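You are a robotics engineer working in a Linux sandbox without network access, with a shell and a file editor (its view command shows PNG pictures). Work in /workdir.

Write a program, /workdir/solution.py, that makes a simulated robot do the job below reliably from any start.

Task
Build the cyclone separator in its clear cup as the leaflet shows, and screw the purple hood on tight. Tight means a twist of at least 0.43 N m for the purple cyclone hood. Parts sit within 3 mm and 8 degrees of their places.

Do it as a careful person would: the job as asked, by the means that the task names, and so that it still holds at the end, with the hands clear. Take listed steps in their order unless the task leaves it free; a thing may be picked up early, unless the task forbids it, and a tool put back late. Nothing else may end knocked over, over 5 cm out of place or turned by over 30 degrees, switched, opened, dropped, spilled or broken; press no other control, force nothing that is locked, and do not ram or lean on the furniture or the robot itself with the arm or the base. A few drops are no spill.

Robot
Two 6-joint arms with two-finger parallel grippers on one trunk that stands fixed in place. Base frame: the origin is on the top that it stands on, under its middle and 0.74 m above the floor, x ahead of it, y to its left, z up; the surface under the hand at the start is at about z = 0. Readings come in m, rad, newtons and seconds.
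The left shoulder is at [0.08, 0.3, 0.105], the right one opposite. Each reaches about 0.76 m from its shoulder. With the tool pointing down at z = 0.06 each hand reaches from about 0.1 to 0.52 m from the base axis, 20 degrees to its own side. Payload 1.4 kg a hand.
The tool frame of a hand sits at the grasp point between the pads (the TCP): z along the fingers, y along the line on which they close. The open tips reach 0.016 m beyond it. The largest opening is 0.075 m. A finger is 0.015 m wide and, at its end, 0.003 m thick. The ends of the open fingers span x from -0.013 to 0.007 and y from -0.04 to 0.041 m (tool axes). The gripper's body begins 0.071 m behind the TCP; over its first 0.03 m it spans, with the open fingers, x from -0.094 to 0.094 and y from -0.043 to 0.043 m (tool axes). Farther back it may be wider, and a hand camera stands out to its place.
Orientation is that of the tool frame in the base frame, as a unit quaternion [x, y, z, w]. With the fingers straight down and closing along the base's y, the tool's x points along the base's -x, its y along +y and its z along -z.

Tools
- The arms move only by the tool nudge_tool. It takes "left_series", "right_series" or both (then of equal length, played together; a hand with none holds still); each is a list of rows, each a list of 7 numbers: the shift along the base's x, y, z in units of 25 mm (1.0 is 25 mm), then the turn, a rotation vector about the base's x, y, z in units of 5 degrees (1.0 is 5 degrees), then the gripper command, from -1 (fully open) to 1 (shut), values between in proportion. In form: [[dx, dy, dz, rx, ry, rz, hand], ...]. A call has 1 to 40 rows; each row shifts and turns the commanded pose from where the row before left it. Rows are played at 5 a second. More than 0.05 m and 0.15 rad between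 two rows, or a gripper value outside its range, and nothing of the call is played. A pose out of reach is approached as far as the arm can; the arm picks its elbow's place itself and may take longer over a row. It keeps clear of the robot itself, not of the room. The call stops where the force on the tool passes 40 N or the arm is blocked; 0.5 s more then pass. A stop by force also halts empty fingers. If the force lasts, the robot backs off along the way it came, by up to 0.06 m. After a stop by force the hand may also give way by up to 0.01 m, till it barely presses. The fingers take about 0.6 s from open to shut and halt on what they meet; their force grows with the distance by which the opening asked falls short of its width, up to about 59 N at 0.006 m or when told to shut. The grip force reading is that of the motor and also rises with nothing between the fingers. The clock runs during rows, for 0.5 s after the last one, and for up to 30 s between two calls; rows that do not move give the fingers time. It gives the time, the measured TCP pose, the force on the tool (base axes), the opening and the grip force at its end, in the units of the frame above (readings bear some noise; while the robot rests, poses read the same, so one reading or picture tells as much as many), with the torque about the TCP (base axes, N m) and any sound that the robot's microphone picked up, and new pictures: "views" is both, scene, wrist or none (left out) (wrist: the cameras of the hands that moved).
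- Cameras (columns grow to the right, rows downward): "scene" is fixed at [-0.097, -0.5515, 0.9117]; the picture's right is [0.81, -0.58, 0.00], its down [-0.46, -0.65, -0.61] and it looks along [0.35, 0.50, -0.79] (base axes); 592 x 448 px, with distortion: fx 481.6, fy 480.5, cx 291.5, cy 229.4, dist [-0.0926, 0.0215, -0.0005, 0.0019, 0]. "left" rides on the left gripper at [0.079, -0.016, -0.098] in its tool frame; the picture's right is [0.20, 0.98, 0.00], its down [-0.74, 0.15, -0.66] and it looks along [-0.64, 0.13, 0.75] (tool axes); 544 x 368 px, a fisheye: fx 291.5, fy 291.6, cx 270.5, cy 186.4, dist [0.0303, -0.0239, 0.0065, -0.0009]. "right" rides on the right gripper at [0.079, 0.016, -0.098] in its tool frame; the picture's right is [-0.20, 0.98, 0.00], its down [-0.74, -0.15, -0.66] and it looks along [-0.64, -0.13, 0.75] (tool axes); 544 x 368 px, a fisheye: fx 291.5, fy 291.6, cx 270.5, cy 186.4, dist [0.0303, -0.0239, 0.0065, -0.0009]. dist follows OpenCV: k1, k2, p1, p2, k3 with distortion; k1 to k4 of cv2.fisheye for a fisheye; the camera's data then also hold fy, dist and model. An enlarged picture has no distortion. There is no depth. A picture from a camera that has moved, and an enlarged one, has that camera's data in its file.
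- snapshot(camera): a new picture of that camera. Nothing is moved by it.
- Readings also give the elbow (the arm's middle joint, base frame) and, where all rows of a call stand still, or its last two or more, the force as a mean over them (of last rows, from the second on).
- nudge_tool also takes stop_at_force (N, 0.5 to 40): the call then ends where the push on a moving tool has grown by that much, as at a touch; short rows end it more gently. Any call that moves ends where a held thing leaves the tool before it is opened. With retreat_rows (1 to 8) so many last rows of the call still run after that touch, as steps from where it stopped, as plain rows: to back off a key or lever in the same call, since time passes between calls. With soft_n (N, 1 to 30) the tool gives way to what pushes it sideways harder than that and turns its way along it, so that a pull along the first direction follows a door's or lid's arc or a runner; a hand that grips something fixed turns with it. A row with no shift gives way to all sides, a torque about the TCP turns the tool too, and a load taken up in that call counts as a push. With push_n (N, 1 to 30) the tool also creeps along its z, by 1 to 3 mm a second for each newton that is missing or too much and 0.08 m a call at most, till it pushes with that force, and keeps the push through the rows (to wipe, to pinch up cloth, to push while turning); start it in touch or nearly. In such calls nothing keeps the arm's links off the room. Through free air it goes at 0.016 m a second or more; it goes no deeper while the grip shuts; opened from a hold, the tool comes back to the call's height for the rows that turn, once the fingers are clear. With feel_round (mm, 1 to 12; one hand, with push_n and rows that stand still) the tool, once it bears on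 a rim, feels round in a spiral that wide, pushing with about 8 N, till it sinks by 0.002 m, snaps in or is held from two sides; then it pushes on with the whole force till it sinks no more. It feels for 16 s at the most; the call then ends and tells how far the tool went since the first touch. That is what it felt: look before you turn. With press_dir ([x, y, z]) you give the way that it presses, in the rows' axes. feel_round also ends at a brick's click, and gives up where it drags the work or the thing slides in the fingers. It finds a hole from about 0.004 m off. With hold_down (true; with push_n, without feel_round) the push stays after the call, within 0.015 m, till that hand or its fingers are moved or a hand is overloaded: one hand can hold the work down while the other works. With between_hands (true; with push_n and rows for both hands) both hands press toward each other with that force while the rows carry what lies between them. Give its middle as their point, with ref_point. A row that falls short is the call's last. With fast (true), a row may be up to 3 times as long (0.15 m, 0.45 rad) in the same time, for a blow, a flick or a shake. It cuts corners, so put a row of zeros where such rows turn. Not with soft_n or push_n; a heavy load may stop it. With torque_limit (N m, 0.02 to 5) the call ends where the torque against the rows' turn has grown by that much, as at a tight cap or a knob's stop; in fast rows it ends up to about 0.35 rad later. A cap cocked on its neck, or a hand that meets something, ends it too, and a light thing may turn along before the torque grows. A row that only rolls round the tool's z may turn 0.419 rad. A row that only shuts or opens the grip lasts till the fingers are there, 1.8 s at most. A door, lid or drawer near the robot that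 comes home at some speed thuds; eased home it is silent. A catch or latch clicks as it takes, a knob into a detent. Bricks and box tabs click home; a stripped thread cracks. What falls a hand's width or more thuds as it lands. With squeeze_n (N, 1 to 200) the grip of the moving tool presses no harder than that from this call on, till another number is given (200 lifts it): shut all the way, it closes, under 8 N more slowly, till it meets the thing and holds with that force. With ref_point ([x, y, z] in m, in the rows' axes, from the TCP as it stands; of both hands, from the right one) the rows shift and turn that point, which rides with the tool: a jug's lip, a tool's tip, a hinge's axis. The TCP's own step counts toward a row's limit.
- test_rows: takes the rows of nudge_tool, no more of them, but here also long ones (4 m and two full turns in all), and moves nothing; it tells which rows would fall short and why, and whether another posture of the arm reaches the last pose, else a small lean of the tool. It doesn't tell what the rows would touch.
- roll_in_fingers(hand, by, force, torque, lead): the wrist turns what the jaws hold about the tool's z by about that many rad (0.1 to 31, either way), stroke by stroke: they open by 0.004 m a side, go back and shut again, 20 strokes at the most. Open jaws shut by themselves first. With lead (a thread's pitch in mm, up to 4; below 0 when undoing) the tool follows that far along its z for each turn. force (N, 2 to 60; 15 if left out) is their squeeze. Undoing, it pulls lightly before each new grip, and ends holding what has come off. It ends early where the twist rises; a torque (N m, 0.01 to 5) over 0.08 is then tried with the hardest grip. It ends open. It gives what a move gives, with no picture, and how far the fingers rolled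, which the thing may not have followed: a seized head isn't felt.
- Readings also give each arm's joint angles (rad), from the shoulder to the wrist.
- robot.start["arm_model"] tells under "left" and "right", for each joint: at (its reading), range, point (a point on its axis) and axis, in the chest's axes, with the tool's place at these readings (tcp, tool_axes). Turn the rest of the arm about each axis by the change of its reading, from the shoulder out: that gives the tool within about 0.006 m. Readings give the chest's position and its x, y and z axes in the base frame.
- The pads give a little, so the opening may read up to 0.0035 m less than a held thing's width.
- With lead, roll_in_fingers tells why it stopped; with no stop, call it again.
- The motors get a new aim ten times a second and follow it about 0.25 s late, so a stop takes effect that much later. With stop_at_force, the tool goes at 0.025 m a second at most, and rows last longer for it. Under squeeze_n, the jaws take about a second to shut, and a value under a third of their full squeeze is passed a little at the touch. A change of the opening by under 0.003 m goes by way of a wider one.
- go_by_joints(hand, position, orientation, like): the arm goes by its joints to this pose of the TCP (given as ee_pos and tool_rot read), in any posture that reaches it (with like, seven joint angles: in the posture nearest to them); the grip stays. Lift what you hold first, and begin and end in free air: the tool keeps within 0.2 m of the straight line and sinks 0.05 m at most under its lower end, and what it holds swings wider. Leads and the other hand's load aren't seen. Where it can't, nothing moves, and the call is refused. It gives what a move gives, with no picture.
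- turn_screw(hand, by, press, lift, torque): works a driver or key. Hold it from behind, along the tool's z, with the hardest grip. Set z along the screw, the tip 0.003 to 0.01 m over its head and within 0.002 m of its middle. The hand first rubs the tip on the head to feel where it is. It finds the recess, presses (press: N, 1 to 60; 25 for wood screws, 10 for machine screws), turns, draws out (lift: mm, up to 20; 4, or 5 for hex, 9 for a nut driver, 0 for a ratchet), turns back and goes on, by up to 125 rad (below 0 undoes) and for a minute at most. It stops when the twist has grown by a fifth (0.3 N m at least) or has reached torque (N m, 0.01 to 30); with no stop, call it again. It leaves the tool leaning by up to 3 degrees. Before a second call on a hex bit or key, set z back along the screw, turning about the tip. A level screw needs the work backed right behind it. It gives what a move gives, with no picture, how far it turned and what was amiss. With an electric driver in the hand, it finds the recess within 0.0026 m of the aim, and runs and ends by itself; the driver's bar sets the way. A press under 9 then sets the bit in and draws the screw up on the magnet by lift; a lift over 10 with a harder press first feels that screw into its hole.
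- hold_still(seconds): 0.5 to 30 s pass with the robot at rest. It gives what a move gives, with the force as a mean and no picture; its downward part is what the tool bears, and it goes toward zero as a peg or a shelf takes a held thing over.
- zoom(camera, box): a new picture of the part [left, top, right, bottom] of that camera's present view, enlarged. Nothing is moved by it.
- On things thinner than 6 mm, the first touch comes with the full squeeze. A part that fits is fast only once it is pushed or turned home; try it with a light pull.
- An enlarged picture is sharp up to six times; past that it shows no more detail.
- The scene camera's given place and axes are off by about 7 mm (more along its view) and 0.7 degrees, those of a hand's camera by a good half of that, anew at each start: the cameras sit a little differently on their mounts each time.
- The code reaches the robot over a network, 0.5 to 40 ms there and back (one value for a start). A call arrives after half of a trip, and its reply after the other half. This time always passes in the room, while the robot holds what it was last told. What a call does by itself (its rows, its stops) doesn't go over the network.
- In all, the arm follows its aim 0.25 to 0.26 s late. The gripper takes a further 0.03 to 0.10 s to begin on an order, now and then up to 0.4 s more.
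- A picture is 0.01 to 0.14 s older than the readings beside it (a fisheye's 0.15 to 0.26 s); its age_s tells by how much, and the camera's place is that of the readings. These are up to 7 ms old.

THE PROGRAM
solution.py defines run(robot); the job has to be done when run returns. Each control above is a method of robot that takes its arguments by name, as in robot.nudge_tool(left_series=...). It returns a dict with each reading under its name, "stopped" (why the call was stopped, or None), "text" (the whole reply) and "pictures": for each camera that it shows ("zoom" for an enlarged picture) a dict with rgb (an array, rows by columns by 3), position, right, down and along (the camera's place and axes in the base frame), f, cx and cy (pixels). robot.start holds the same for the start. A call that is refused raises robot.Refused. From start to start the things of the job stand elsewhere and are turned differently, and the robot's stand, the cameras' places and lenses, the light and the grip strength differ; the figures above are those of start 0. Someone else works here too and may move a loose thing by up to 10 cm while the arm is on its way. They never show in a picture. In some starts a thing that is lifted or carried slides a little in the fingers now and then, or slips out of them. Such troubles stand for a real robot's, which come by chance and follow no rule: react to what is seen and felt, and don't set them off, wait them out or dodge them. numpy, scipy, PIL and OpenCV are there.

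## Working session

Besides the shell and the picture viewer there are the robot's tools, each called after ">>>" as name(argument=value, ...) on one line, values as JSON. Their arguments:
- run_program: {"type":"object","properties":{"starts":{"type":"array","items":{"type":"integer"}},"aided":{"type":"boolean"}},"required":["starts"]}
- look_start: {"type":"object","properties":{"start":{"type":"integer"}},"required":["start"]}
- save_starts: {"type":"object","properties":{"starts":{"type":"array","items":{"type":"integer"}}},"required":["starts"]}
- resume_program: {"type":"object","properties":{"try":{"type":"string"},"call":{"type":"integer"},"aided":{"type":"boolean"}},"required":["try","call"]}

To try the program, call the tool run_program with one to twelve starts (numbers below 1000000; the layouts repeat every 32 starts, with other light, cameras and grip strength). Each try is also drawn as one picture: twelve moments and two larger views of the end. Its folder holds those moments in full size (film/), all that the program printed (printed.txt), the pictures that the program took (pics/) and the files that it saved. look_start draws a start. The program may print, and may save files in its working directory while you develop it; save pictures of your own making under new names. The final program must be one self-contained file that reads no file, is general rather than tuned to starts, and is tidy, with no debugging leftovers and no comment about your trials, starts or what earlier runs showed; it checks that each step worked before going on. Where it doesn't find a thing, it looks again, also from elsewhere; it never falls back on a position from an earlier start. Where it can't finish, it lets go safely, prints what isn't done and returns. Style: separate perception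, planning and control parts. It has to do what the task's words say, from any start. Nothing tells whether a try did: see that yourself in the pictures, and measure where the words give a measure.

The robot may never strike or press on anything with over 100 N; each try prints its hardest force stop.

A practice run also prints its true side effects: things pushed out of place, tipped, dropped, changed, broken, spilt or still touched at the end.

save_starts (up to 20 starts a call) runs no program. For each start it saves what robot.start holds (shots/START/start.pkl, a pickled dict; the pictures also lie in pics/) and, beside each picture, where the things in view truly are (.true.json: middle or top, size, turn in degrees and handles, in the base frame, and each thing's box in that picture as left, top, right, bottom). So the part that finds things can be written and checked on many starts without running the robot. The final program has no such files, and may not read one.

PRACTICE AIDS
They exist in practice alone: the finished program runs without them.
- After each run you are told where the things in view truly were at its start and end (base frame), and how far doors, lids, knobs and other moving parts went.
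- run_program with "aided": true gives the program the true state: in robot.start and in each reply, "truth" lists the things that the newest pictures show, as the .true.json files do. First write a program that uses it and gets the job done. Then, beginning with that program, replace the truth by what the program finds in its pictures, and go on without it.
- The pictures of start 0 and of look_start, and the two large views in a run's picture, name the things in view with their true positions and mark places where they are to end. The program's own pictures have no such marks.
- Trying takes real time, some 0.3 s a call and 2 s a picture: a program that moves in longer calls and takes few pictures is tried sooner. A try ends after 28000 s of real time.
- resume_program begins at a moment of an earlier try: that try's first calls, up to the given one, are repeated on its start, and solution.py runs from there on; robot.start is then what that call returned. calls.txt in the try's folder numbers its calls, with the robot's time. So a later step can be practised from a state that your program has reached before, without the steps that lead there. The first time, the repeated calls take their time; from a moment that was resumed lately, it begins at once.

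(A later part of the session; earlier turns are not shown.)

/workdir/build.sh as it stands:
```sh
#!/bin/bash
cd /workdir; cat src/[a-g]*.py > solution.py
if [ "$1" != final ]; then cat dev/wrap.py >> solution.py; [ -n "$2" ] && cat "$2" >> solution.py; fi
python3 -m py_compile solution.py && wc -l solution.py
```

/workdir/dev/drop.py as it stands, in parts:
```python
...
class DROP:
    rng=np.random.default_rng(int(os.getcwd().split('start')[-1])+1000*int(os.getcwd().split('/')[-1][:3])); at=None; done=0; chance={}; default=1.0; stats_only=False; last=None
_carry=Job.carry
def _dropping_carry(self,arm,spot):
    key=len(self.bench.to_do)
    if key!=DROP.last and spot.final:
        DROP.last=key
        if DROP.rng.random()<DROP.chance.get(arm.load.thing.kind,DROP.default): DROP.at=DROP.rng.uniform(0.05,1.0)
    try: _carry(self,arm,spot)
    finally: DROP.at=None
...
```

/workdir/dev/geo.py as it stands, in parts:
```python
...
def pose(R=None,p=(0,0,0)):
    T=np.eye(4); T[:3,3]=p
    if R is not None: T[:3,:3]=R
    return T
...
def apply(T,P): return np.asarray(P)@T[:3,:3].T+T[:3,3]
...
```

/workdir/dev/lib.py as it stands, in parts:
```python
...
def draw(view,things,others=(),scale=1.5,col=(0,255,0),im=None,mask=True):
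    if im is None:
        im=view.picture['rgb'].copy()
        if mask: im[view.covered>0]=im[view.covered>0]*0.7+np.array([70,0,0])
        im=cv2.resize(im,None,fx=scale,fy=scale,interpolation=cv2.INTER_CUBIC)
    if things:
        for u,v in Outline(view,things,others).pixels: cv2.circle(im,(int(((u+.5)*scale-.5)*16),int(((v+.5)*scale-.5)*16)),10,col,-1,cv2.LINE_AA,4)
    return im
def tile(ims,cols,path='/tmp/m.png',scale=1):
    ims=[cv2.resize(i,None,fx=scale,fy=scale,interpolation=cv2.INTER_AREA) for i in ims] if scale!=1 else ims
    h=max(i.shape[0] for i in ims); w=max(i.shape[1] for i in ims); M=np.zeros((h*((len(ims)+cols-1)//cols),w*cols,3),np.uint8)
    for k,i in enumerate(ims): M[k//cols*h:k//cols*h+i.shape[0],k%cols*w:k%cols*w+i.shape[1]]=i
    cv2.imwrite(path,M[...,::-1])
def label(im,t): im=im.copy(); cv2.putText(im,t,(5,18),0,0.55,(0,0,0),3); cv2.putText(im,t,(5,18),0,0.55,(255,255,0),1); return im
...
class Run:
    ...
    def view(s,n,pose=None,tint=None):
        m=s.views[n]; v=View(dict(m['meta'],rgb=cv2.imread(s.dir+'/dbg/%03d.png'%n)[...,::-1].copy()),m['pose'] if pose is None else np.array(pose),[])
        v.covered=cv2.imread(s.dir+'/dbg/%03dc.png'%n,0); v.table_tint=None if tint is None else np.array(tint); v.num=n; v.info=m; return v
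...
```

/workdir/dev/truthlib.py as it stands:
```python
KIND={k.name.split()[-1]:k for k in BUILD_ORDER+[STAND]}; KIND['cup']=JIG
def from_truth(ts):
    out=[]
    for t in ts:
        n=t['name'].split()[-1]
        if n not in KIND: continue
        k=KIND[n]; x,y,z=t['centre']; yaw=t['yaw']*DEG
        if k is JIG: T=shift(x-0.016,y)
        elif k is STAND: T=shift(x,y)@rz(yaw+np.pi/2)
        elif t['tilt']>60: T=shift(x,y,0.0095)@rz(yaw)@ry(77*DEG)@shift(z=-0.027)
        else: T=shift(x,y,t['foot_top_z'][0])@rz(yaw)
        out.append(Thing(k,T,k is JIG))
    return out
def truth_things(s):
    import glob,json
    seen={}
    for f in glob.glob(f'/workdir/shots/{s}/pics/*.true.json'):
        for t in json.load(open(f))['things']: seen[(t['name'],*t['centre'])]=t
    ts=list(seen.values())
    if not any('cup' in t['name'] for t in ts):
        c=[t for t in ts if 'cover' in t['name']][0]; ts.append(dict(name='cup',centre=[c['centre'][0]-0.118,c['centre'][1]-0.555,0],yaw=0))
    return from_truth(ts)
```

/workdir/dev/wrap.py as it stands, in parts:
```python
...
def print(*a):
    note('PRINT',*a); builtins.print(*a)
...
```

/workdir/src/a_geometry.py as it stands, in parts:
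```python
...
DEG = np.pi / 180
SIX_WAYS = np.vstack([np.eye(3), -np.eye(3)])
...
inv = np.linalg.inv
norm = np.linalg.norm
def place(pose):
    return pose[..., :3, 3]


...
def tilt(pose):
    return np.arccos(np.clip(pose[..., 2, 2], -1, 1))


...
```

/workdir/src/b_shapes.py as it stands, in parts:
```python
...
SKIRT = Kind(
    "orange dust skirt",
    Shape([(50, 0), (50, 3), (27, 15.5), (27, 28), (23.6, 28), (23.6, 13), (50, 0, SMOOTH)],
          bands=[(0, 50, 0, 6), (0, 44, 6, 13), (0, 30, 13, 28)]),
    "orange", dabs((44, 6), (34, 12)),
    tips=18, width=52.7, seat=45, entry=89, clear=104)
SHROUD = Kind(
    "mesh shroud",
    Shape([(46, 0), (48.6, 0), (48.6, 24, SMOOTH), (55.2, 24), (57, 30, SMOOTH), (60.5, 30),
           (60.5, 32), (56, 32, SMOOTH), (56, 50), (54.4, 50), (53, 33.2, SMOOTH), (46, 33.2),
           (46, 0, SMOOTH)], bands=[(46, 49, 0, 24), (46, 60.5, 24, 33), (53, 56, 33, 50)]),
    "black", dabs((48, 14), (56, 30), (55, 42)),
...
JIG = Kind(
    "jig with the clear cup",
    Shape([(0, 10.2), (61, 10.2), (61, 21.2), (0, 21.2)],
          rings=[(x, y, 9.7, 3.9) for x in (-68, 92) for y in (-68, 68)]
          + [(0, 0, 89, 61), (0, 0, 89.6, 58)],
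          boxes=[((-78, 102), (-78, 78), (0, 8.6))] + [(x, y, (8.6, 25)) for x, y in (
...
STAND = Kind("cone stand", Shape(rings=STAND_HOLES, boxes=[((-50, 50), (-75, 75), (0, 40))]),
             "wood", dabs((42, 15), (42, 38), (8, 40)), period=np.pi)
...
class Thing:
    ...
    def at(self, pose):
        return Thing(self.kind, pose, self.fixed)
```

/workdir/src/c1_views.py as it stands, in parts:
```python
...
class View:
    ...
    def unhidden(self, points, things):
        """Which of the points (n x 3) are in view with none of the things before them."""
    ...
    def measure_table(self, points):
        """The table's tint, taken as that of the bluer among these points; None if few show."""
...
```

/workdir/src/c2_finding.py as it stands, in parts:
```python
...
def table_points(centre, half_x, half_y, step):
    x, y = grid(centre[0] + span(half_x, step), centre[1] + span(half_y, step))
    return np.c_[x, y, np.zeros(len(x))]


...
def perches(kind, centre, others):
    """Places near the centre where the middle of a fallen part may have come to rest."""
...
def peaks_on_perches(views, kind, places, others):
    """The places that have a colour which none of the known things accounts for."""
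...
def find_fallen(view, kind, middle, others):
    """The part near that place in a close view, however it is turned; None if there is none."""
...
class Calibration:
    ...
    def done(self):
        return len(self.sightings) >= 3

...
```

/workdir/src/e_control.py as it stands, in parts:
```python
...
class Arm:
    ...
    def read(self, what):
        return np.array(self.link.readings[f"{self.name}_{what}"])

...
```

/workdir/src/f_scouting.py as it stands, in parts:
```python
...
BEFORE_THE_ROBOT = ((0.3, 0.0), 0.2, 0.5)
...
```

```bash
cd /workdir; cat > dev/fallen.py <<'EOF'
exec(open('/workdir/dev/lib.py').read())
ims=[]
for rn in sys.argv[1:]:
    R=Run(rn); done=Counter(); tint={}; W=R.jig@inv(R.true_jig); jig=Thing(JIG,R.jig,True); stand=[]
    for m in R.views:
        if m['camera']=='scene': continue
        v=R.view(m['num']); wide=m['meta'].get('model')=='fisheye'
        if wide:
            x=v.measure_table(table_points(*BEFORE_THE_ROBOT,0.012))
            if x is not None: tint[m['camera']]=x
        v.table_tint=tint.get(m['camera'])
        ts=[t for t in m['truth'] if KIND.get(t['name'].split()[-1]) not in(None,JIG)]
        odd=lambda t:t['tilt']>5 and not(t['tilt'] in(77,90) and t['foot_top_z'][0]<0.003) or t['foot_top_z'][0]>0.003
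        for t in ts:
            k=KIND[t['name'].split()[-1]]; c=apply(W,np.array([t['centre']]))[0]; key=(k.name,*np.round(c,2))
            if not odd(t) or done[key]>=2 or k is STAND or k is SHROUD or k is SKIRT and t['tilt']<3 or v.table_tint is None: continue
            if norm(place(v.pose)-c)>0.3 or norm(place(v.pose@inv(m['arms'][m['camera']]['mount']))-c)<0.06: continue
            others=[jig]+[o.at(W@o.pose) for o in from_truth([u for u in ts if u is not t and (not odd(u) and u['tilt']<5 or u['name'].split()[-1] in('shroud','skirt','stand'))])]
            pts=c+k.shape.size*0.6*SIX_WAYS
            if v.unhidden(pts,others).mean()<0.8: continue
            done[key]+=1; t0=time.time()
            pl=perches(k,c+(0.03,0.02,0),others); pk=list(itertools.islice(peaks_on_perches([v],k,pl,others),3)); t1=time.time()
            res=[find_fallen(v,k,p,others) for p in pk[:2]]; f=next((x for x in res if x),None)
            print(rn,v.num,'W' if wide else 'Z',k.name.split()[-1],(c*1000).round(),t['tilt'],'peaks',[((p-c)*1000).round().astype(int).tolist() for p in pk],'->',f and (((f.middle-c)*1000).round(1),round(tilt(f.pose)/DEG)),'%.1fs %.1fs'%(t1-t0,time.time()-t1),flush=True)
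            ims.append(label(draw(v,[f] if f else [],others,scale=0.7),'%s v%d %s'%(rn,v.num,k.name.split()[-1])))
if ims: tile(ims[:16],4,'/tmp/m%s.png'%sys.argv[1])
EOF
(timeout 550 python3 dev/fallen.py 27.64 27.65 27.67 27.72 > /tmp/p1.txt 2>&1 & timeout 550 python3 dev/fallen.py 27.73 27.75 27.76 27.78 > /tmp/p2.txt 2>&1; wait); cat /tmp/p1.txt /tmp/p2.txt | cut -c1-200
```

```text
27.64 157 W cone [320.  88.  41.] 0 peaks [[9, 13, -17], [23, 13, -31], [2, -1, 4]] -> (array([ 0.3, -1.7,  1.5]), 0) 0.1s 2.7s
27.64 167 W cone [320.  88.  41.] 0 peaks [[9, 20, -17], [9, 6, -3], [23, 27, -31]] -> (array([ 0.1, -1.8,  2.8]), 0) 0.1s 3.2s
27.65 60 W tube [292.  38.  54.] 123 peaks [[115, 45, -44], [13, 54, -44], [-21, 45, -36]] -> None 0.1s 4.1s
27.65 115 W tube [292.  38.  54.] 123 peaks [[-4, 54, 7], [-29, 54, 49], [30, 37, -44]] -> None 0.1s 6.2s
27.65 176 W cone [ 282. -126.   67.] 0 peaks [[51, 27, -36], [72, 41, -57], [30, 13, -15]] -> (array([ 5.9, -0.5, -3.1]), 1) 0.1s 2.9s
27.65 203 W disc [299.  90.  63.] 98 peaks [[30, 31, -32], [51, 41, -53], [41, 63, -53]] -> None 0.0s 12.8s
27.67 52 W tube [343.  26.  34.] 180 peaks [[-4, -14, -7], [-4, 3, -24], [13, 3, -16]] -> (array([-0.7, -0.4, -1.1]), 180) 0.0s 9.5s
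27.67 53 Z tube [343.  26.  34.] 180 peaks [[-4, 12, -16], [-4, -14, -7], [13, 3, -16]] -> (array([-1.2, -0.3, -0.6]), 180) 0.0s 14.8s
27.72 125 W disc [385. -59.  31.] 24 peaks [[-13, -1, -10], [-34, -12, 11], [9, -1, -21]] -> None 0.0s 9.6s
27.73 52 W tube [ 433. -135.   34.] 180 peaks [[-12, 3, -16], [-21, 3, 1], [72, -22, -24]] -> (array([ 0.8, -3.3, -0.1]), 180) 0.0s 9.2s
27.73 53 Z tube [ 433. -135.   34.] 180 peaks [[72, -22, -24], [-12, 3, -16], [-21, 3, 1]] -> (array([ 1.2, -3. ,  0.4]), 180) 0.0s 14.5s
27.73 107 W cone [317. -88.  98.] 0 peaks [[79, 27, -88], [23, 6, -18], [44, 13, -53]] -> (array([ 0.4, -0.3, -0.5]), 1) 0.1s 4.1s
27.73 119 W cone [317. -88.  98.] 0 peaks [[65, -50, -88], [37, -50, -81], [23, 6, -18]] -> (array([ 40. , -48.2, -85.8]), 100) 0.1s 3.7s
27.73 161 W cone [ 354. -136.   17.] 102 peaks [[16, -8, 7], [30, -1, -7], [2, 6, -7]] -> (array([ 0.8, -0.1, -0.3]), 101) 0.1s 5.0s
27.73 170 W cone [ 354. -136.   17.] 102 peaks [[51, 132, -7], [65, 146, -7], [37, 118, 7]] -> None 0.1s 3.8s
27.75 56 W tube [301.  -6.  48.] 0 peaks [[115, 20, -38], [22, -14, 21], [98, 12, -13]] -> None 0.1s 5.6s
27.75 87 W tube [301.  -6.  48.] 0 peaks [[-12, 12, -30], [-4, -14, -30], [-21, -48, 13]] -> None 0.1s 4.8s
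27.75 99 W cone [331. -25.  41.] 1 peaks [[86, 27, -10], [30, 6, 11], [135, 48, -31]] -> None 0.1s 4.0s
27.75 110 W cone [331. -25.  41.] 1 peaks [[2, 90, -24], [-12, 83, -10], [-33, 83, 11]] -> None 0.1s 3.7s
27.75 166 W cone [290. -46.  24.] 77 peaks [[-5, -8, -14], [-12, 6, 14], [-19, 27, 49]] -> None 0.1s 3.0s
27.75 166 W disc [332. -11. 102.] 15 peaks [[73, -44, -71], [83, -44, -92], [83, -65, -92]] -> None 0.0s 11.6s
27.75 167 W cone [323. -98.  15.] 97 peaks [[23, -1, -5], [-33, -15, 16], [2, -8, 2]] -> None 0.1s 3.4s
27.78 157 W cone [330.   2.  36.] 0 peaks [[-96, -57, -12], [-110, -36, 9], [2, 83, 65]] -> None 0.1s 3.6s
```

```bash
cd /workdir; sed -i 's/chance={}; default=1.0/chance={}; default=0.3/; s/DROP.rng.uniform(0.05,1.0)/DROP.rng.uniform(0.05,0.85)/' dev/drop.py; ./build.sh dev dev/drop.py; cp -r src old/src_030
```

```text
2623 solution.py
```

>>> run_program(starts=[128,129,130,131,132,133,134,137,138,140,141,143], aided=true)

```text
start 128: the program ran to its end; ended at 687 s after 661 calls; force stops 0; side effects: none; picture: runs/030_start128/film.png
truly, at the start (base frame, m): grey dust tube middle [0.443, 0.103, 0.034], turned 120.0 degrees; orange dust skirt middle [0.258, 0.349, 0.014], turned 76.0 degrees; mesh shroud middle [0.442, 0.268, 0.025], turned 62.0 degrees; white cone deck middle [0.455, 0.441, 0.01], turned 142.0 degrees; yellow cyclone cone middle [0.076, -0.092, 0.027], turned 170.0 degrees; yellow cyclone cone middle [0.217, 0.243, 0.027], turned 12.0 degrees; yellow cyclone cone middle [0.13, 0.036, 0.027], turned -100.0 degrees; yellow cyclone cone middle [0.346, -0.145, 0.027], turned 173.0 degrees; yellow cyclone cone middle [0.172, -0.335, 0.027], turned -73.0 degrees; yellow cyclone cone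 middle [0.445, 0.02, 0.027], turned 63.0 degrees; blue vortex disc middle [0.427, -0.1, 0.018], turned -90.0 degrees; small pleated cartridge middle [0.301, -0.335, 0.015], turned 140.0 degrees; purple cyclone hood middle [0.489, -0.269, 0.053], turned -121.0 degrees; cone stand middle [0.282, -0.13, 0.02], turned -90.0 degrees; clear cyclone cup middle [0.308, 0.065, 0.049], turned -90.0 degrees; cyclone leaflet middle [0.636, 0.065, 0.133], turned -90.0 degrees
truly, at the end (base frame, m): orange dust skirt middle [0.292, 0.066, 0.059], turned 15.0 degrees; mesh shroud middle [0.292, 0.066, 0.084], turned 11.0 degrees; white cone deck middle [0.292, 0.066, 0.102], turned 29.0 degrees; yellow cyclone cone middle [0.293, 0.101, 0.095], turned 155.0 degrees; yellow cyclone cone middle [0.262, 0.084, 0.095], turned -33.0 degrees; blue vortex disc middle [0.292, 0.067, 0.131], turned -91.0 degrees; small pleated cartridge middle [0.292, 0.066, 0.141], turned -125.0 degrees; purple cyclone hood middle [0.292, 0.065, 0.132], turned -158.0 degrees; red comb middle [0.302, 0.62, 0.024], turned -90.0 degrees; comb board middle [0.272, 0.62, 0.011], turned -90.0 degrees; clear turbo brush cover middle [0.426, 0.62, 0.029], turned -90.0 degrees
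The white cone deck: dropped on purpose.
The yellow cyclone cone: it is no longer where it was seen.
The small pleated cartridge: dropped on purpose.
end; to do: 0 tight True real 1881

start 129: the program ran to its end; ended at 797 s after 722 calls; force stops 0; side effects: none; picture: runs/030_start129/film.png
truly, at the start (base frame, m): grey dust tube middle [0.121, 0.157, 0.034], turned 168.0 degrees; orange dust skirt middle [0.305, 0.355, 0.014], turned -91.0 degrees; mesh shroud middle [0.427, 0.204, 0.025], turned 89.0 degrees; white cone deck middle [0.513, 0.387, 0.01], turned -168.0 degrees; yellow cyclone cone middle [0.175, -0.056, 0.027], turned 97.0 degrees; yellow cyclone cone middle [0.143, -0.105, 0.027], turned -144.0 degrees; yellow cyclone cone middle [0.385, -0.05, 0.027], turned -128.0 degrees; yellow cyclone cone middle [0.455, 0.013, 0.027], turned 110.0 degrees; yellow cyclone cone middle [0.224, -0.223, 0.027], turned -16.0 degrees; yellow cyclone cone middle [0.207, -0.099, 0.027], turned -172.0 degrees; blue vortex disc middle [0.41, -0.153, 0.018], turned 11.0 degrees; small pleated cartridge middle [0.354, -0.299, 0.015], turned -63.0 degrees; purple cyclone hood middle [0.578, -0.291, 0.053], turned -22.0 degrees; cone stand middle [0.282, -0.13, 0.02], turned -90.0 degrees; clear cyclone cup middle [0.308, 0.065, 0.049], turned -90.0 degrees; cyclone leaflet middle [0.636, 0.065, 0.133], turned -90.0 degrees
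truly, at the end (base frame, m): orange dust skirt middle [0.292, 0.065, 0.059], turned -175.0 degrees; mesh shroud middle [0.293, 0.065, 0.084], turned 59.0 degrees; white cone deck middle [0.293, 0.065, 0.102], turned 150.0 degrees; yellow cyclone cone middle [0.323, 0.047, 0.095], turned 109.0 degrees; yellow cyclone cone middle [0.323, 0.082, 0.095], turned -134.0 degrees; yellow cyclone cone middle [0.262, 0.047, 0.095], turned -131.0 degrees; yellow cyclone cone middle [0.293, 0.099, 0.095], turned -129.0 degrees; yellow cyclone cone middle [0.263, 0.082, 0.095], turned -133.0 degrees; yellow cyclone cone middle [0.293, 0.029, 0.095], turned -129.0 degrees; blue vortex disc middle [0.292, 0.064, 0.131], turned 30.0 degrees; small pleated cartridge middle [0.293, 0.064, 0.141], turned -18.0 degrees; purple cyclone hood middle [0.292, 0.065, 0.132], turned -32.0 degrees; bearing block middle [0.247, 0.588, 0.022], turned -90.0 degrees; red comb middle [0.302, 0.62, 0.024], turned -90.0 degrees; comb board middle [0.272, 0.62, 0.011], turned -90.0 degrees; clear turbo brush cover middle [0.426, 0.62, 0.029], turned -90.0 degrees
The yellow cyclone cone: dropped on purpose.
The yellow cyclone cone: dropped on purpose.
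The yellow cyclone cone: dropped on purpose.
The yellow cyclone cone: dropped on purpose.
The yellow cyclone cone: it is not seen to sit right.
The small pleated cartridge: it is no longer where it was seen.
The small pleated cartridge: dropped on purpose.
end; to do: 0 tight True real 1836

start 130: the program ran to its end; ended at 1297 s after 741 calls; force stops 0; side effects: none; picture: runs/030_start130/film.png
truly, at the start (base frame, m): grey dust tube middle [0.133, 0.027, 0.034], turned 92.0 degrees; orange dust skirt middle [0.24, 0.099, 0.014], turned -98.0 degrees; mesh shroud middle [0.427, 0.089, 0.025], turned -82.0 degrees; white cone deck middle [0.522, 0.261, 0.01], turned -39.0 degrees; yellow cyclone cone middle [0.285, -0.187, 0.027], turned 34.0 degrees; yellow cyclone cone middle [0.459, -0.015, 0.027], turned -103.0 degrees; yellow cyclone cone middle [0.475, -0.088, 0.027], turned 109.0 degrees; yellow cyclone cone middle [0.165, -0.13, 0.027], turned 50.0 degrees; yellow cyclone cone middle [0.203, -0.2, 0.027], turned -154.0 degrees; yellow cyclone cone middle [0.134, -0.247, 0.027], turned -110.0 degrees; blue vortex disc middle [0.419, -0.262, 0.018], turned -92.0 degrees; small pleated cartridge middle [0.251, -0.46, 0.015], turned 22.0 degrees; purple cyclone hood middle [0.438, -0.408, 0.053], turned 90.0 degrees; cone stand middle [0.282, -0.28, 0.02], turned -90.0 degrees; clear turbo brush cover middle [0.426, 0.47, 0.029], turned -90.0 degrees; red comb middle [0.302, 0.47, 0.024], turned -90.0 degrees
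truly, at the end (base frame, m): grey dust tube middle [0.293, -0.085, 0.048], turned -52.0 degrees; orange dust skirt middle [0.176, 0.006, 0.014], turned -116.0 degrees; mesh shroud middle [0.427, 0.089, 0.025], turned -82.0 degrees; white cone deck middle [0.522, 0.261, 0.01], turned -39.0 degrees; yellow cyclone cone middle [0.285, -0.187, 0.027], turned 34.0 degrees; yellow cyclone cone middle [0.459, -0.015, 0.027], turned -103.0 degrees; yellow cyclone cone middle [0.475, -0.088, 0.027], turned 109.0 degrees; yellow cyclone cone middle [0.165, -0.13, 0.027], turned 50.0 degrees; yellow cyclone cone middle [0.203, -0.2, 0.027], turned -154.0 degrees; yellow cyclone cone middle [0.134, -0.247, 0.027], turned -110.0 degrees; blue vortex disc middle [0.419, -0.262, 0.018], turned -92.0 degrees; small pleated cartridge middle [0.251, -0.46, 0.015], turned 22.0 degrees; purple cyclone hood middle [0.438, -0.408, 0.053], turned 90.0 degrees; cone stand middle [0.282, -0.28, 0.02], turned -90.0 degrees
The grey dust tube: dropped on purpose.
The orange dust skirt: it is no longer where it was seen.
The orange dust skirt: dropped on purpose.
The orange dust skirt: it was not found.
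The orange dust skirt: it was not found.
The orange dust skirt: it was not found.
The orange dust skirt: it was not found.
The orange dust skirt: it was not found.
The orange dust skirt: it was not found.
The orange dust skirt: it was not found.
The orange dust skirt: it was not found.
The orange dust skirt: it was not found.
The orange dust skirt: it was not found.
Stopped: too many attempts with the orange dust skirt have failed. Not done: the orange dust skirt, the mesh shroud, the white cone deck, the yellow cyclone cone, the blue vortex disc, the small pleated cartridge, the purple cyclone hood, screwing the hood tight.
end; to do: 12 tight False real 2643

start 131: the program ran to its end; ended at 1175 s after 693 calls; force stops 0; side effects: none; picture: runs/030_start131/film.png
truly, at the start (base frame, m): grey dust tube middle [0.327, 0.025, 0.034], turned 104.0 degrees; orange dust skirt middle [0.182, 0.111, 0.014], turned -179.0 degrees; mesh shroud middle [0.458, 0.053, 0.025], turned -87.0 degrees; white cone deck middle [0.449, 0.196, 0.01], turned -93.0 degrees; yellow cyclone cone middle [0.468, -0.098, 0.027], turned 21.0 degrees; yellow cyclone cone middle [0.159, -0.08, 0.027], turned 69.0 degrees; yellow cyclone cone middle [0.333, -0.483, 0.027], turned -73.0 degrees; yellow cyclone cone middle [0.441, -0.18, 0.027], turned 83.0 degrees; yellow cyclone cone middle [0.254, 0.026, 0.027], turned 12.0 degrees; yellow cyclone cone middle [0.39, -0.437, 0.027], turned 19.0 degrees; blue vortex disc middle [0.41, -0.277, 0.018], turned -3.0 degrees; small pleated cartridge middle [0.14, -0.484, 0.015], turned 50.0 degrees; purple cyclone hood middle [0.545, -0.478, 0.053], turned 52.0 degrees; clear turbo brush cover middle [0.426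, 0.42, 0.029], turned -90.0 degrees; cone stand middle [0.282, -0.33, 0.02], turned -90.0 degrees; red comb middle [0.302, 0.42, 0.024], turned -90.0 degrees
truly, at the end (base frame, m): grey dust tube middle [0.292, -0.134, 0.048], turned 83.0 degrees; orange dust skirt middle [0.251, 0.027, 0.014], turned 152.0 degrees; mesh shroud middle [0.458, 0.053, 0.025], turned -87.0 degrees; white cone deck middle [0.449, 0.196, 0.01], turned -93.0 degrees; yellow cyclone cone middle [0.468, -0.098, 0.027], turned 21.0 degrees; yellow cyclone cone middle [0.159, -0.08, 0.027], turned 69.0 degrees; yellow cyclone cone middle [0.333, -0.483, 0.027], turned -73.0 degrees; yellow cyclone cone middle [0.441, -0.18, 0.027], turned 83.0 degrees; yellow cyclone cone middle [0.241, 0.03, 0.026], turned -34.0 degrees; yellow cyclone cone middle [0.39, -0.437, 0.027], turned 19.0 degrees; blue vortex disc middle [0.41, -0.277, 0.018], turned -3.0 degrees; small pleated cartridge middle [0.14, -0.484, 0.015], turned 50.0 degrees; purple cyclone hood middle [0.545, -0.478, 0.053], turned 52.0 degrees; cone stand middle [0.282, -0.33, 0.02], turned -90.0 degrees; clear cyclone cup middle [0.308, -0.135, 0.049], turned -90.0 degrees
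The orange dust skirt: dropped on purpose.
The orange dust skirt: it was not found.
The orange dust skirt: it was not found.
The orange dust skirt: it was not found.
The orange dust skirt: it was not found.
The orange dust skirt: it was not found.
The orange dust skirt: it was not found.
The orange dust skirt: it was not found.
The orange dust skirt: it was not found.
The orange dust skirt: it was not found.
The orange dust skirt: it was not found.
The orange dust skirt: it was not found.
Stopped: too many attempts with the orange dust skirt have failed. Not done: the orange dust skirt, the mesh shroud, the white cone deck, the yellow cyclone cone, the blue vortex disc, the small pleated cartridge, the purple cyclone hood, screwing the hood tight.
end; to do: 12 tight False real 2391

start 132: the program ran to its end; ended at 927 s after 813 calls; force stops 0; side effects: none; picture: runs/030_start132/film.png
truly, at the start (base frame, m): grey dust tube middle [0.144, 0.154, 0.034], turned 90.0 degrees; orange dust skirt middle [0.248, 0.291, 0.014], turned 44.0 degrees; mesh shroud middle [0.429, 0.132, 0.025], turned -88.0 degrees; white cone deck middle [0.427, 0.344, 0.01], turned -16.0 degrees; yellow cyclone cone middle [0.199, 0.07, 0.027], turned 120.0 degrees; yellow cyclone cone middle [0.167, -0.1, 0.01], turned 14.0 degrees; yellow cyclone cone middle [0.326, 0.098, 0.027], turned 30.0 degrees; yellow cyclone cone middle [0.442, -0.126, 0.027], turned -158.0 degrees; yellow cyclone cone middle [0.189, -0.324, 0.027], turned -157.0 degrees; yellow cyclone cone middle [0.19, -0.06, 0.027], turned -38.0 degrees; blue vortex disc middle [0.422, -0.21, 0.018], turned -93.0 degrees; small pleated cartridge middle [0.374, -0.348, 0.015], turned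 90.0 degrees; purple cyclone hood middle [0.537, -0.373, 0.053], turned -136.0 degrees; cone stand middle [0.216, -0.201, 0.02], turned -74.0 degrees; clear turbo brush cover middle [0.426, 0.52, 0.029], turned -90.0 degrees; red comb middle [0.302, 0.52, 0.024], turned -90.0 degrees
truly, at the end (base frame, m): orange dust skirt middle [0.293, -0.034, 0.059], turned -42.0 degrees; mesh shroud middle [0.292, -0.034, 0.084], turned -106.0 degrees; white cone deck middle [0.292, -0.034, 0.102], turned -31.0 degrees; yellow cyclone cone middle [0.292, 0.001, 0.095], turned 92.0 degrees; yellow cyclone cone middle [0.322, -0.052, 0.095], turned -140.0 degrees; yellow cyclone cone middle [0.322, -0.016, 0.095], turned 166.0 degrees; yellow cyclone cone middle [0.262, -0.016, 0.095], turned 64.0 degrees; yellow cyclone cone middle [0.291, -0.069, 0.095], turned -31.0 degrees; yellow cyclone cone middle [0.262, -0.051, 0.095], turned -85.0 degrees; blue vortex disc middle [0.291, -0.033, 0.131], turned -30.0 degrees; small pleated cartridge middle [0.292, -0.033, 0.141], turned 142.0 degrees; purple cyclone hood middle [0.292, -0.035, 0.132], turned -167.0 degrees; cone stand middle [0.216, -0.201, 0.02], turned -74.0 degrees
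The grey dust tube: dropped on purpose.
The mesh shroud: dropped on purpose.
The white cone deck: dropped on purpose.
The yellow cyclone cone: dropped on purpose.
The yellow cyclone cone: dropped on purpose.
The yellow cyclone cone: dropped on purpose.
The yellow cyclone cone: it is not seen to sit right.
The yellow cyclone cone: it is not seen to sit right.
end; to do: 0 tight True real 2098

start 133: the program ran to its end; ended at 1684 s after 1198 calls; force stops 0; side effects: none; picture: runs/030_start133/film.png
truly, at the start (base frame, m): grey dust tube middle [0.158, 0.11, 0.034], turned -7.0 degrees; orange dust skirt middle [0.302, 0.127, 0.014], turned 72.0 degrees; mesh shroud middle [0.456, 0.15, 0.025], turned 175.0 degrees; white cone deck middle [0.459, 0.338, 0.01], turned -84.0 degrees; yellow cyclone cone middle [0.496, -0.063, 0.027], turned -76.0 degrees; yellow cyclone cone middle [0.457, 0.016, 0.027], turned 127.0 degrees; yellow cyclone cone middle [0.209, -0.373, 0.027], turned -106.0 degrees; yellow cyclone cone middle [0.172, -0.13, 0.027], turned -39.0 degrees; yellow cyclone cone middle [0.278, -0.398, 0.027], turned -56.0 degrees; yellow cyclone cone middle [0.421, -0.06, 0.027], turned 158.0 degrees; blue vortex disc middle [0.423, -0.184, 0.018], turned 141.0 degrees; small pleated cartridge middle [0.066, -0.118, 0.015], turned 73.0 degrees; purple cyclone hood middle [0.537, -0.363, 0.053], turned -148.0 degrees; cone stand middle [0.282, -0.23, 0.02], turned -90.0 degrees; clear turbo brush cover middle [0.426, 0.52, 0.029], turned -90.0 degrees; red comb middle [0.302, 0.52, 0.024], turned -90.0 degrees
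truly, at the end (base frame, m): orange dust skirt middle [0.293, -0.035, 0.059], turned 48.0 degrees; mesh shroud middle [0.292, -0.034, 0.084], turned 148.0 degrees; white cone deck middle [0.292, -0.034, 0.102], turned -151.0 degrees; yellow cyclone cone middle [0.292, 0.0, 0.095], turned -5.0 degrees; yellow cyclone cone middle [0.262, -0.016, 0.095], turned 65.0 degrees; yellow cyclone cone middle [0.262, -0.051, 0.095], turned 6.0 degrees; blue vortex disc middle [0.292, -0.035, 0.131], turned 150.0 degrees; small pleated cartridge middle [0.292, -0.035, 0.141], turned 121.0 degrees; purple cyclone hood middle [0.501, -0.223, 0.05], turned 177.0 degrees; cone stand middle [0.282, -0.23, 0.02], turned -90.0 degrees; bearing block middle [0.247, 0.552, 0.022], turned -90.0 degrees
The yellow cyclone cone: dropped on purpose.
The purple cyclone hood: dropped on purpose.
The purple cyclone hood: it was not found.
The purple cyclone hood: it was not found.
The purple cyclone hood: it was not found.
The purple cyclone hood: it was not found.
The purple cyclone hood: it was not found.
The purple cyclone hood: it was not found.
The purple cyclone hood: it was not found.
The purple cyclone hood: it was not found.
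The purple cyclone hood: it was not found.
The purple cyclone hood: it was not found.
The purple cyclone hood: it was not found.
Stopped: too many attempts with the purple cyclone hood have failed. Not done: the purple cyclone hood, screwing the hood tight.
end; to do: 1 tight False real 3163

start 134: the program ran to its end; ended at 2188 s after 873 calls; force stops 0; side effects: none; picture: runs/030_start134/film.png
truly, at the start (base frame, m): grey dust tube middle [0.319, 0.196, 0.034], turned -113.0 degrees; orange dust skirt middle [0.199, 0.017, 0.014], turned -25.0 degrees; mesh shroud middle [0.395, 0.054, 0.025], turned -88.0 degrees; white cone deck middle [0.452, 0.208, 0.01], turned 152.0 degrees; yellow cyclone cone middle [0.115, -0.121, 0.027], turned 98.0 degrees; yellow cyclone cone middle [0.074, -0.495, 0.027], turned 41.0 degrees; yellow cyclone cone middle [0.324, -0.453, 0.027], turned 28.0 degrees; yellow cyclone cone middle [0.188, -0.08, 0.027], turned 79.0 degrees; yellow cyclone cone middle [0.144, -0.181, 0.027], turned 119.0 degrees; yellow cyclone cone middle [0.425, -0.231, 0.027], turned -53.0 degrees; blue vortex disc middle [0.436, -0.335, 0.018], turned -2.0 degrees; small pleated cartridge middle [0.182, -0.395, 0.015], turned -104.0 degrees; purple cyclone hood middle [0.504, -0.48, 0.053], turned 102.0 degrees; clear turbo brush cover middle [0.426, 0.42, 0.029], turned -90.0 degrees; cone stand middle [0.282, -0.33, 0.02], turned -90.0 degrees; red comb middle [0.302, 0.42, 0.024], turned -90.0 degrees
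truly, at the end (base frame, m): grey dust tube middle [0.279, -0.123, 0.054], turned -141.0 degrees; orange dust skirt middle [0.199, 0.017, 0.014], turned -25.0 degrees; mesh shroud middle [0.395, 0.054, 0.025], turned -88.0 degrees; white cone deck middle [0.452, 0.208, 0.01], turned 152.0 degrees; yellow cyclone cone middle [0.115, -0.121, 0.027], turned 98.0 degrees; yellow cyclone cone middle [0.074, -0.495, 0.027], turned 41.0 degrees; yellow cyclone cone middle [0.324, -0.453, 0.027], turned 28.0 degrees; yellow cyclone cone middle [0.188, -0.08, 0.027], turned 79.0 degrees; yellow cyclone cone middle [0.144, -0.181, 0.027], turned 119.0 degrees; yellow cyclone cone middle [0.425, -0.231, 0.027], turned -53.0 degrees; blue vortex disc middle [0.436, -0.335, 0.018], turned -2.0 degrees; small pleated cartridge middle [0.182, -0.395, 0.015], turned -104.0 degrees; purple cyclone hood middle [0.504, -0.48, 0.053], turned 102.0 degrees; cone stand middle [0.282, -0.33, 0.02], turned -90.0 degrees; clear cyclone cup middle [0.307, -0.135, 0.049], turned -90.0 degrees
The grey dust tube: dropped on purpose.
The grey dust tube: it was not found.
The grey dust tube: it was not found.
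The grey dust tube: it was not found.
The grey dust tube: it was not found.
The grey dust tube: it was not found.
The grey dust tube: it was not found.
The grey dust tube: it was not found.
The grey dust tube: it was not found.
The grey dust tube: it was not found.
The grey dust tube: it was not found.
The grey dust tube: it was not found.
Stopped: too many attempts with the grey dust tube have failed. Not done: the grey dust tube, the orange dust skirt, the mesh shroud, the white cone deck, the yellow cyclone cone, the blue vortex disc, the small pleated cartridge, the purple cyclone hood, screwing the hood tight.
end; to do: 13 tight False real 4102

start 137: the program ran to its end; ended at 1186 s after 908 calls; force stops 0; side effects: none; picture: runs/030_start137/film.png
truly, at the start (base frame, m): grey dust tube middle [0.385, -0.108, 0.034], turned 92.0 degrees; orange dust skirt middle [0.192, 0.265, 0.014], turned -68.0 degrees; mesh shroud middle [0.368, 0.081, 0.025], turned -141.0 degrees; white cone deck middle [0.37, 0.27, 0.01], turned -105.0 degrees; yellow cyclone cone middle [0.086, -0.421, 0.027], turned -63.0 degrees; yellow cyclone cone middle [0.093, -0.088, 0.027], turned 128.0 degrees; yellow cyclone cone middle [0.26, -0.437, 0.027], turned -42.0 degrees; yellow cyclone cone middle [0.168, -0.451, 0.027], turned -90.0 degrees; yellow cyclone cone middle [0.117, -0.027, 0.027], turned 86.0 degrees; yellow cyclone cone middle [0.426, -0.305, 0.027], turned 148.0 degrees; blue vortex disc middle [0.394, -0.219, 0.018], turned -6.0 degrees; small pleated cartridge middle [0.019, -0.157, 0.015], turned 22.0 degrees; purple cyclone hood middle [0.44, -0.426, 0.053], turned -28.0 degrees; cone stand middle [0.232, -0.28, 0.02],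 turned -90.0 degrees; clear turbo brush cover middle [0.376, 0.47, 0.029], turned -90.0 degrees; red comb middle [0.252, 0.47, 0.024], turned -90.0 degrees
truly, at the end (base frame, m): orange dust skirt middle [0.24, -0.085, 0.059], turned 175.0 degrees; mesh shroud middle [0.241, -0.085, 0.084], turned 127.0 degrees; white cone deck middle [0.24, -0.085, 0.102], turned -152.0 degrees; yellow cyclone cone middle [0.086, -0.421, 0.027], turned -63.0 degrees; yellow cyclone cone middle [0.209, -0.101, 0.095], turned 96.0 degrees; yellow cyclone cone middle [0.271, -0.103, 0.095], turned -20.0 degrees; yellow cyclone cone middle [0.239, -0.119, 0.095], turned 64.0 degrees; yellow cyclone cone middle [0.241, -0.049, 0.095], turned 94.0 degrees; yellow cyclone cone middle [0.211, -0.066, 0.095], turned -90.0 degrees; blue vortex disc middle [0.394, -0.219, 0.018], turned -6.0 degrees; small pleated cartridge middle [0.019, -0.157, 0.015], turned 22.0 degrees; purple cyclone hood middle [0.44, -0.426, 0.053], turned -28.0 degrees; red comb middle [0.252, 0.47, 0.024], turned -90.0 degrees; bearing block middle [0.197, 0.438, 0.022], turned -90.0 degrees; comb board middle [0.222, 0.47, 0.011], turned -90.0 degrees; clear turbo brush cover middle [0.376, 0.47, 0.029], turned -90.0 degrees
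The mesh shroud: dropped on purpose.
The mesh shroud: it was not found.
The mesh shroud: it was not found.
The mesh shroud: it was not found.
The yellow cyclone cone: dropped on purpose.
The yellow cyclone cone: it is not seen to sit right.
The yellow cyclone cone: neither hand can get at it.
The yellow cyclone cone: neither hand can get at it.
The yellow cyclone cone: neither hand can get at it.
The yellow cyclone cone: neither hand can get at it.
The yellow cyclone cone: neither hand can get at it.
The yellow cyclone cone: neither hand can get at it.
The yellow cyclone cone: neither hand can get at it.
The yellow cyclone cone: neither hand can get at it.
The yellow cyclone cone: neither hand can get at it.
The yellow cyclone cone: neither hand can get at it.
The yellow cyclone cone: neither hand can get at it.
The yellow cyclone cone: neither hand can get at it.
Stopped: too many attempts with the yellow cyclone cone have failed. Not done: the yellow cyclone cone, the blue vortex disc, the small pleated cartridge, the purple cyclone hood, screwing the hood tight.
end; to do: 4 tight False real 2619

start 138: the program ran to its end; ended at 1707 s after 840 calls; force stops 0; side effects: none; picture: runs/030_start138/film.png
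truly, at the start (base frame, m): grey dust tube middle [0.448, -0.114, 0.034], turned -117.0 degrees; orange dust skirt middle [0.316, 0.012, 0.014], turned -62.0 degrees; mesh shroud middle [0.213, -0.181, 0.025], turned -20.0 degrees; white cone deck middle [0.484, 0.035, 0.01], turned -44.0 degrees; yellow cyclone cone middle [0.332, -0.637, 0.027], turned -80.0 degrees; yellow cyclone cone middle [0.163, -0.579, 0.027], turned -139.0 degrees; yellow cyclone cone middle [0.231, -0.686, 0.027], turned 17.0 degrees; yellow cyclone cone middle [0.484, -0.4, 0.027], turned 71.0 degrees; yellow cyclone cone middle [0.159, -0.656, 0.027], turned 101.0 degrees; yellow cyclone cone middle [0.19, -0.447, 0.027], turned 97.0 degrees; blue vortex disc middle [0.452, -0.491, 0.018], turned -87.0 degrees; small pleated cartridge middle [0.093, -0.603, 0.015], turned 93.0 degrees; purple cyclone hood middle [0.492, -0.708, 0.053], turned -20.0 degrees; clear turbo brush cover middle [0.426, 0.22, 0.029], turned -90.0 degrees; clear cyclone cup middle [0.308, -0.335, 0.049], turned -90.0 degrees; red comb middle [0.302, 0.22, 0.024], turned -90.0 degrees
truly, at the end (base frame, m): grey dust tube middle [0.292, -0.335, 0.048], turned -153.0 degrees; orange dust skirt middle [0.293, -0.335, 0.059], turned -143.0 degrees; mesh shroud middle [0.32, -0.144, 0.025], turned 20.0 degrees; white cone deck middle [0.484, 0.035, 0.01], turned -44.0 degrees; yellow cyclone cone middle [0.332, -0.637, 0.027], turned -80.0 degrees; yellow cyclone cone middle [0.163, -0.579, 0.027], turned -139.0 degrees; yellow cyclone cone middle [0.231, -0.686, 0.027], turned 17.0 degrees; yellow cyclone cone middle [0.484, -0.4, 0.027], turned 71.0 degrees; yellow cyclone cone middle [0.159, -0.656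, 0.027], turned 101.0 degrees; yellow cyclone cone middle [0.19, -0.447, 0.027], turned 97.0 degrees; blue vortex disc middle [0.452, -0.491, 0.018], turned -87.0 degrees; small pleated cartridge middle [0.093, -0.603, 0.015], turned 93.0 degrees; purple cyclone hood middle [0.492, -0.708, 0.053], turned -20.0 degrees; cone stand middle [0.282, -0.53, 0.02], turned -90.0 degrees; turbo brush shell middle [0.308, 0.445, 0.026], turned -90.0 degrees; clear cyclone cup middle [0.308, -0.335, 0.049], turned -90.0 degrees
The mesh shroud: dropped on purpose.
The mesh shroud: it is no longer where it was seen.
The mesh shroud: it is no longer where it was seen.
The mesh shroud: it is no longer where it was seen.
The mesh shroud: it is no longer where it was seen.
The mesh shroud: it is no longer where it was seen.
The mesh shroud: it is no longer where it was seen.
The mesh shroud: it is no longer where it was seen.
The mesh shroud: it is no longer where it was seen.
The mesh shroud: it is no longer where it was seen.
The mesh shroud: it is no longer where it was seen.
The mesh shroud: it is no longer where it was seen.
Stopped: too many attempts with the mesh shroud have failed. Not done: the mesh shroud, the white cone deck, the yellow cyclone cone, the blue vortex disc, the small pleated cartridge, the purple cyclone hood, screwing the hood tight.
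end; to do: 11 tight False real 3402

start 140: the program ran to its end; ended at 679 s after 668 calls; force stops 0; side effects: none; picture: runs/030_start140/film.png
truly, at the start (base frame, m): grey dust tube middle [0.474, -0.184, 0.034], turned 171.0 degrees; orange dust skirt middle [0.244, 0.003, 0.014], turned -26.0 degrees; mesh shroud middle [0.422, -0.061, 0.025], turned -84.0 degrees; white cone deck middle [0.517, 0.125, 0.01], turned 144.0 degrees; yellow cyclone cone middle [0.5, -0.253, 0.027], turned -47.0 degrees; yellow cyclone cone middle [0.166, -0.485, 0.027], turned 33.0 degrees; yellow cyclone cone middle [0.181, -0.402, 0.027], turned -168.0 degrees; yellow cyclone cone middle [0.378, -0.52, 0.027], turned -162.0 degrees; yellow cyclone cone middle [0.189, -0.332, 0.027], turned 11.0 degrees; yellow cyclone cone middle [0.12, -0.618, 0.027], turned -102.0 degrees; blue vortex disc middle [0.402, -0.382, 0.018], turned -95.0 degrees; small pleated cartridge middle [0.303, -0.611, 0.015], turned 146.0 degrees; purple cyclone hood middle [0.509, -0.574, 0.053], turned 15.0 degrees; clear turbo brush cover middle [0.426, 0.32, 0.029], turned -90.0 degrees; red comb middle [0.302, 0.32, 0.024], turned -90.0 degrees; clear cyclone cup middle [0.308, -0.235, 0.049], turned -90.0 degrees
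truly, at the end (base frame, m): orange dust skirt middle [0.293, -0.235, 0.059], turned -104.0 degrees; white cone deck middle [0.293, -0.235, 0.102], turned 89.0 degrees; yellow cyclone cone middle [0.262, -0.217, 0.095], turned -106.0 degrees; purple cyclone hood middle [0.292, -0.234, 0.132], turned -19.0 degrees; turbo brush shell middle [0.308, 0.545, 0.026], turned -90.0 degrees; red comb middle [0.302, 0.32, 0.024], turned -90.0 degrees; comb board middle [0.272, 0.32, 0.011], turned -90.0 degrees; bearing block middle [0.247, 0.288, 0.022], turned -90.0 degrees; clear turbo brush cover middle [0.426, 0.32, 0.029], turned -90.0 degrees; small brush roll middle [0.262, 0.77, 0.034], turned -90.0 degrees; green turbine middle [0.343, 0.771, 0.034], turned -90.0 degrees; hose neck middle [0.44, 0.735, 0.034], turned -90.0 degrees; axle board middle [0.357, 0.77, 0.019], turned -90.0 degrees
The yellow cyclone cone: dropped on purpose.
The yellow cyclone cone: dropped on purpose.
The yellow cyclone cone: it is no longer where it was seen.
end; to do: 0 tight True real 1708

start 141: the program ran to its end; ended at 584 s after 516 calls; force stops 0; side effects: none; picture: runs/030_start141/film.png
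truly, at the start (base frame, m): grey dust tube middle [0.44, -0.325, 0.034], turned -60.0 degrees; orange dust skirt middle [0.217, -0.055, 0.014], turned -56.0 degrees; mesh shroud middle [0.417, -0.142, 0.025], turned 24.0 degrees; white cone deck middle [0.567, 0.048, 0.01], turned -68.0 degrees; yellow cyclone cone middle [0.182, -0.306, 0.027], turned 37.0 degrees; yellow cyclone cone middle [0.267, -0.203, 0.027], turned 87.0 degrees; yellow cyclone cone middle [0.318, -0.643, 0.027], turned 65.0 degrees; yellow cyclone cone middle [0.091, -0.47, 0.027], turned 80.0 degrees; yellow cyclone cone middle [0.192, -0.546, 0.027], turned -93.0 degrees; yellow cyclone cone middle [0.357, -0.465, 0.027], turned 81.0 degrees; blue vortex disc middle [0.455, -0.505, 0.018], turned -67.0 degrees; small pleated cartridge middle [0.086, -0.645, 0.015], turned -47.0 degrees; purple cyclone hood middle [0.555, -0.658, 0.053], turned 88.0 degrees; clear turbo brush cover middle [0.426, 0.22, 0.029], turned -90.0 degrees; clear cyclone cup middle [0.308, -0.335, 0.049], turned -90.0 degrees; red comb middle [0.302, 0.22, 0.024], turned -90.0 degrees
truly, at the end (base frame, m): grey dust tube middle [0.292, -0.334, 0.048], turned -66.0 degrees; orange dust skirt middle [0.293, -0.335, 0.059], turned -153.0 degrees; mesh shroud middle [0.293, -0.335, 0.084], turned -2.0 degrees; white cone deck middle [0.293, -0.335, 0.102], turned -151.0 degrees; yellow cyclone cone middle [0.324, -0.318, 0.095], turned -1.0 degrees; yellow cyclone cone middle [0.293, -0.37, 0.095], turned -29.0 degrees; yellow cyclone cone middle [0.294, -0.3, 0.095], turned 108.0 degrees; yellow cyclone cone middle [0.324, -0.353, 0.095], turned 154.0 degrees; yellow cyclone cone middle [0.263, -0.317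, 0.095], turned -83.0 degrees; yellow cyclone cone middle [0.263, -0.352, 0.095], turned 103.0 degrees; blue vortex disc middle [0.293, -0.335, 0.131], turned -31.0 degrees; small pleated cartridge middle [0.293, -0.336, 0.141], turned 37.0 degrees; purple cyclone hood middle [0.292, -0.335, 0.132], turned 30.0 degrees; turbo brush shell middle [0.308, 0.445, 0.026], turned -90.0 degrees; small brush roll middle [0.262, 0.67, 0.034], turned -90.0 degrees; green turbine middle [0.343, 0.671, 0.034], turned -90.0 degrees
The white cone deck: dropped on purpose.
end; to do: 0 tight True real 1504

start 143: the program ran to its end; ended at 738 s after 675 calls; force stops 0; side effects: none; picture: runs/030_start143/film.png
truly, at the start (base frame, m): grey dust tube middle [0.153, -0.015, 0.034], turned -88.0 degrees; orange dust skirt middle [0.257, 0.131, 0.014], turned 107.0 degrees; mesh shroud middle [0.436, 0.132, 0.025], turned 83.0 degrees; white cone deck middle [0.486, 0.289, 0.01], turned -50.0 degrees; yellow cyclone cone middle [0.176, -0.091, 0.027], turned 17.0 degrees; yellow cyclone cone middle [0.187, -0.353, 0.027], turned 153.0 degrees; yellow cyclone cone middle [0.215, -0.478, 0.027], turned 23.0 degrees; yellow cyclone cone middle [0.375, -0.186, 0.027], turned 31.0 degrees; yellow cyclone cone middle [0.122, -0.102, 0.027], turned 62.0 degrees; yellow cyclone cone middle [0.313, -0.48, 0.027], turned -100.0 degrees; blue vortex disc middle [0.463, -0.134, 0.018], turned -87.0 degrees; small pleated cartridge middle [0.159, -0.244, 0.015], turned -164.0 degrees; purple cyclone hood middle [0.436, -0.299, 0.053], turned 98.0 degrees; cone stand middle [0.282, -0.28, 0.02], turned -90.0 degrees; clear turbo brush cover middle [0.426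, 0.47, 0.029], turned -90.0 degrees; red comb middle [0.302, 0.47, 0.024], turned -90.0 degrees
truly, at the end (base frame, m): mesh shroud middle [0.293, -0.085, 0.084], turned 43.0 degrees; blue vortex disc middle [0.292, -0.084, 0.131], turned -90.0 degrees; small pleated cartridge middle [0.292, -0.084, 0.141], turned -168.0 degrees; purple cyclone hood middle [0.292, -0.085, 0.132], turned 50.0 degrees; bearing block middle [0.247, 0.502, 0.022], turned -90.0 degrees; bearing block middle [0.247, 0.438, 0.022], turned -90.0 degrees; red comb middle [0.302, 0.47, 0.024], turned -90.0 degrees; comb board middle [0.272, 0.47, 0.011], turned -90.0 degrees; clear turbo brush cover middle [0.426, 0.47, 0.029], turned -90.0 degrees
The grey dust tube: dropped on purpose.
The mesh shroud: dropped on purpose.
The yellow cyclone cone: dropped on purpose.
The small pleated cartridge: the right arm was stopped: stopped in row 9 (right hand): the arm was blocked (arm near the robot's body); the commanded pose is now the measured one.
The small pleated cartridge: the left arm cannot reach it.
end; to do: 0 tight True real 1766
```

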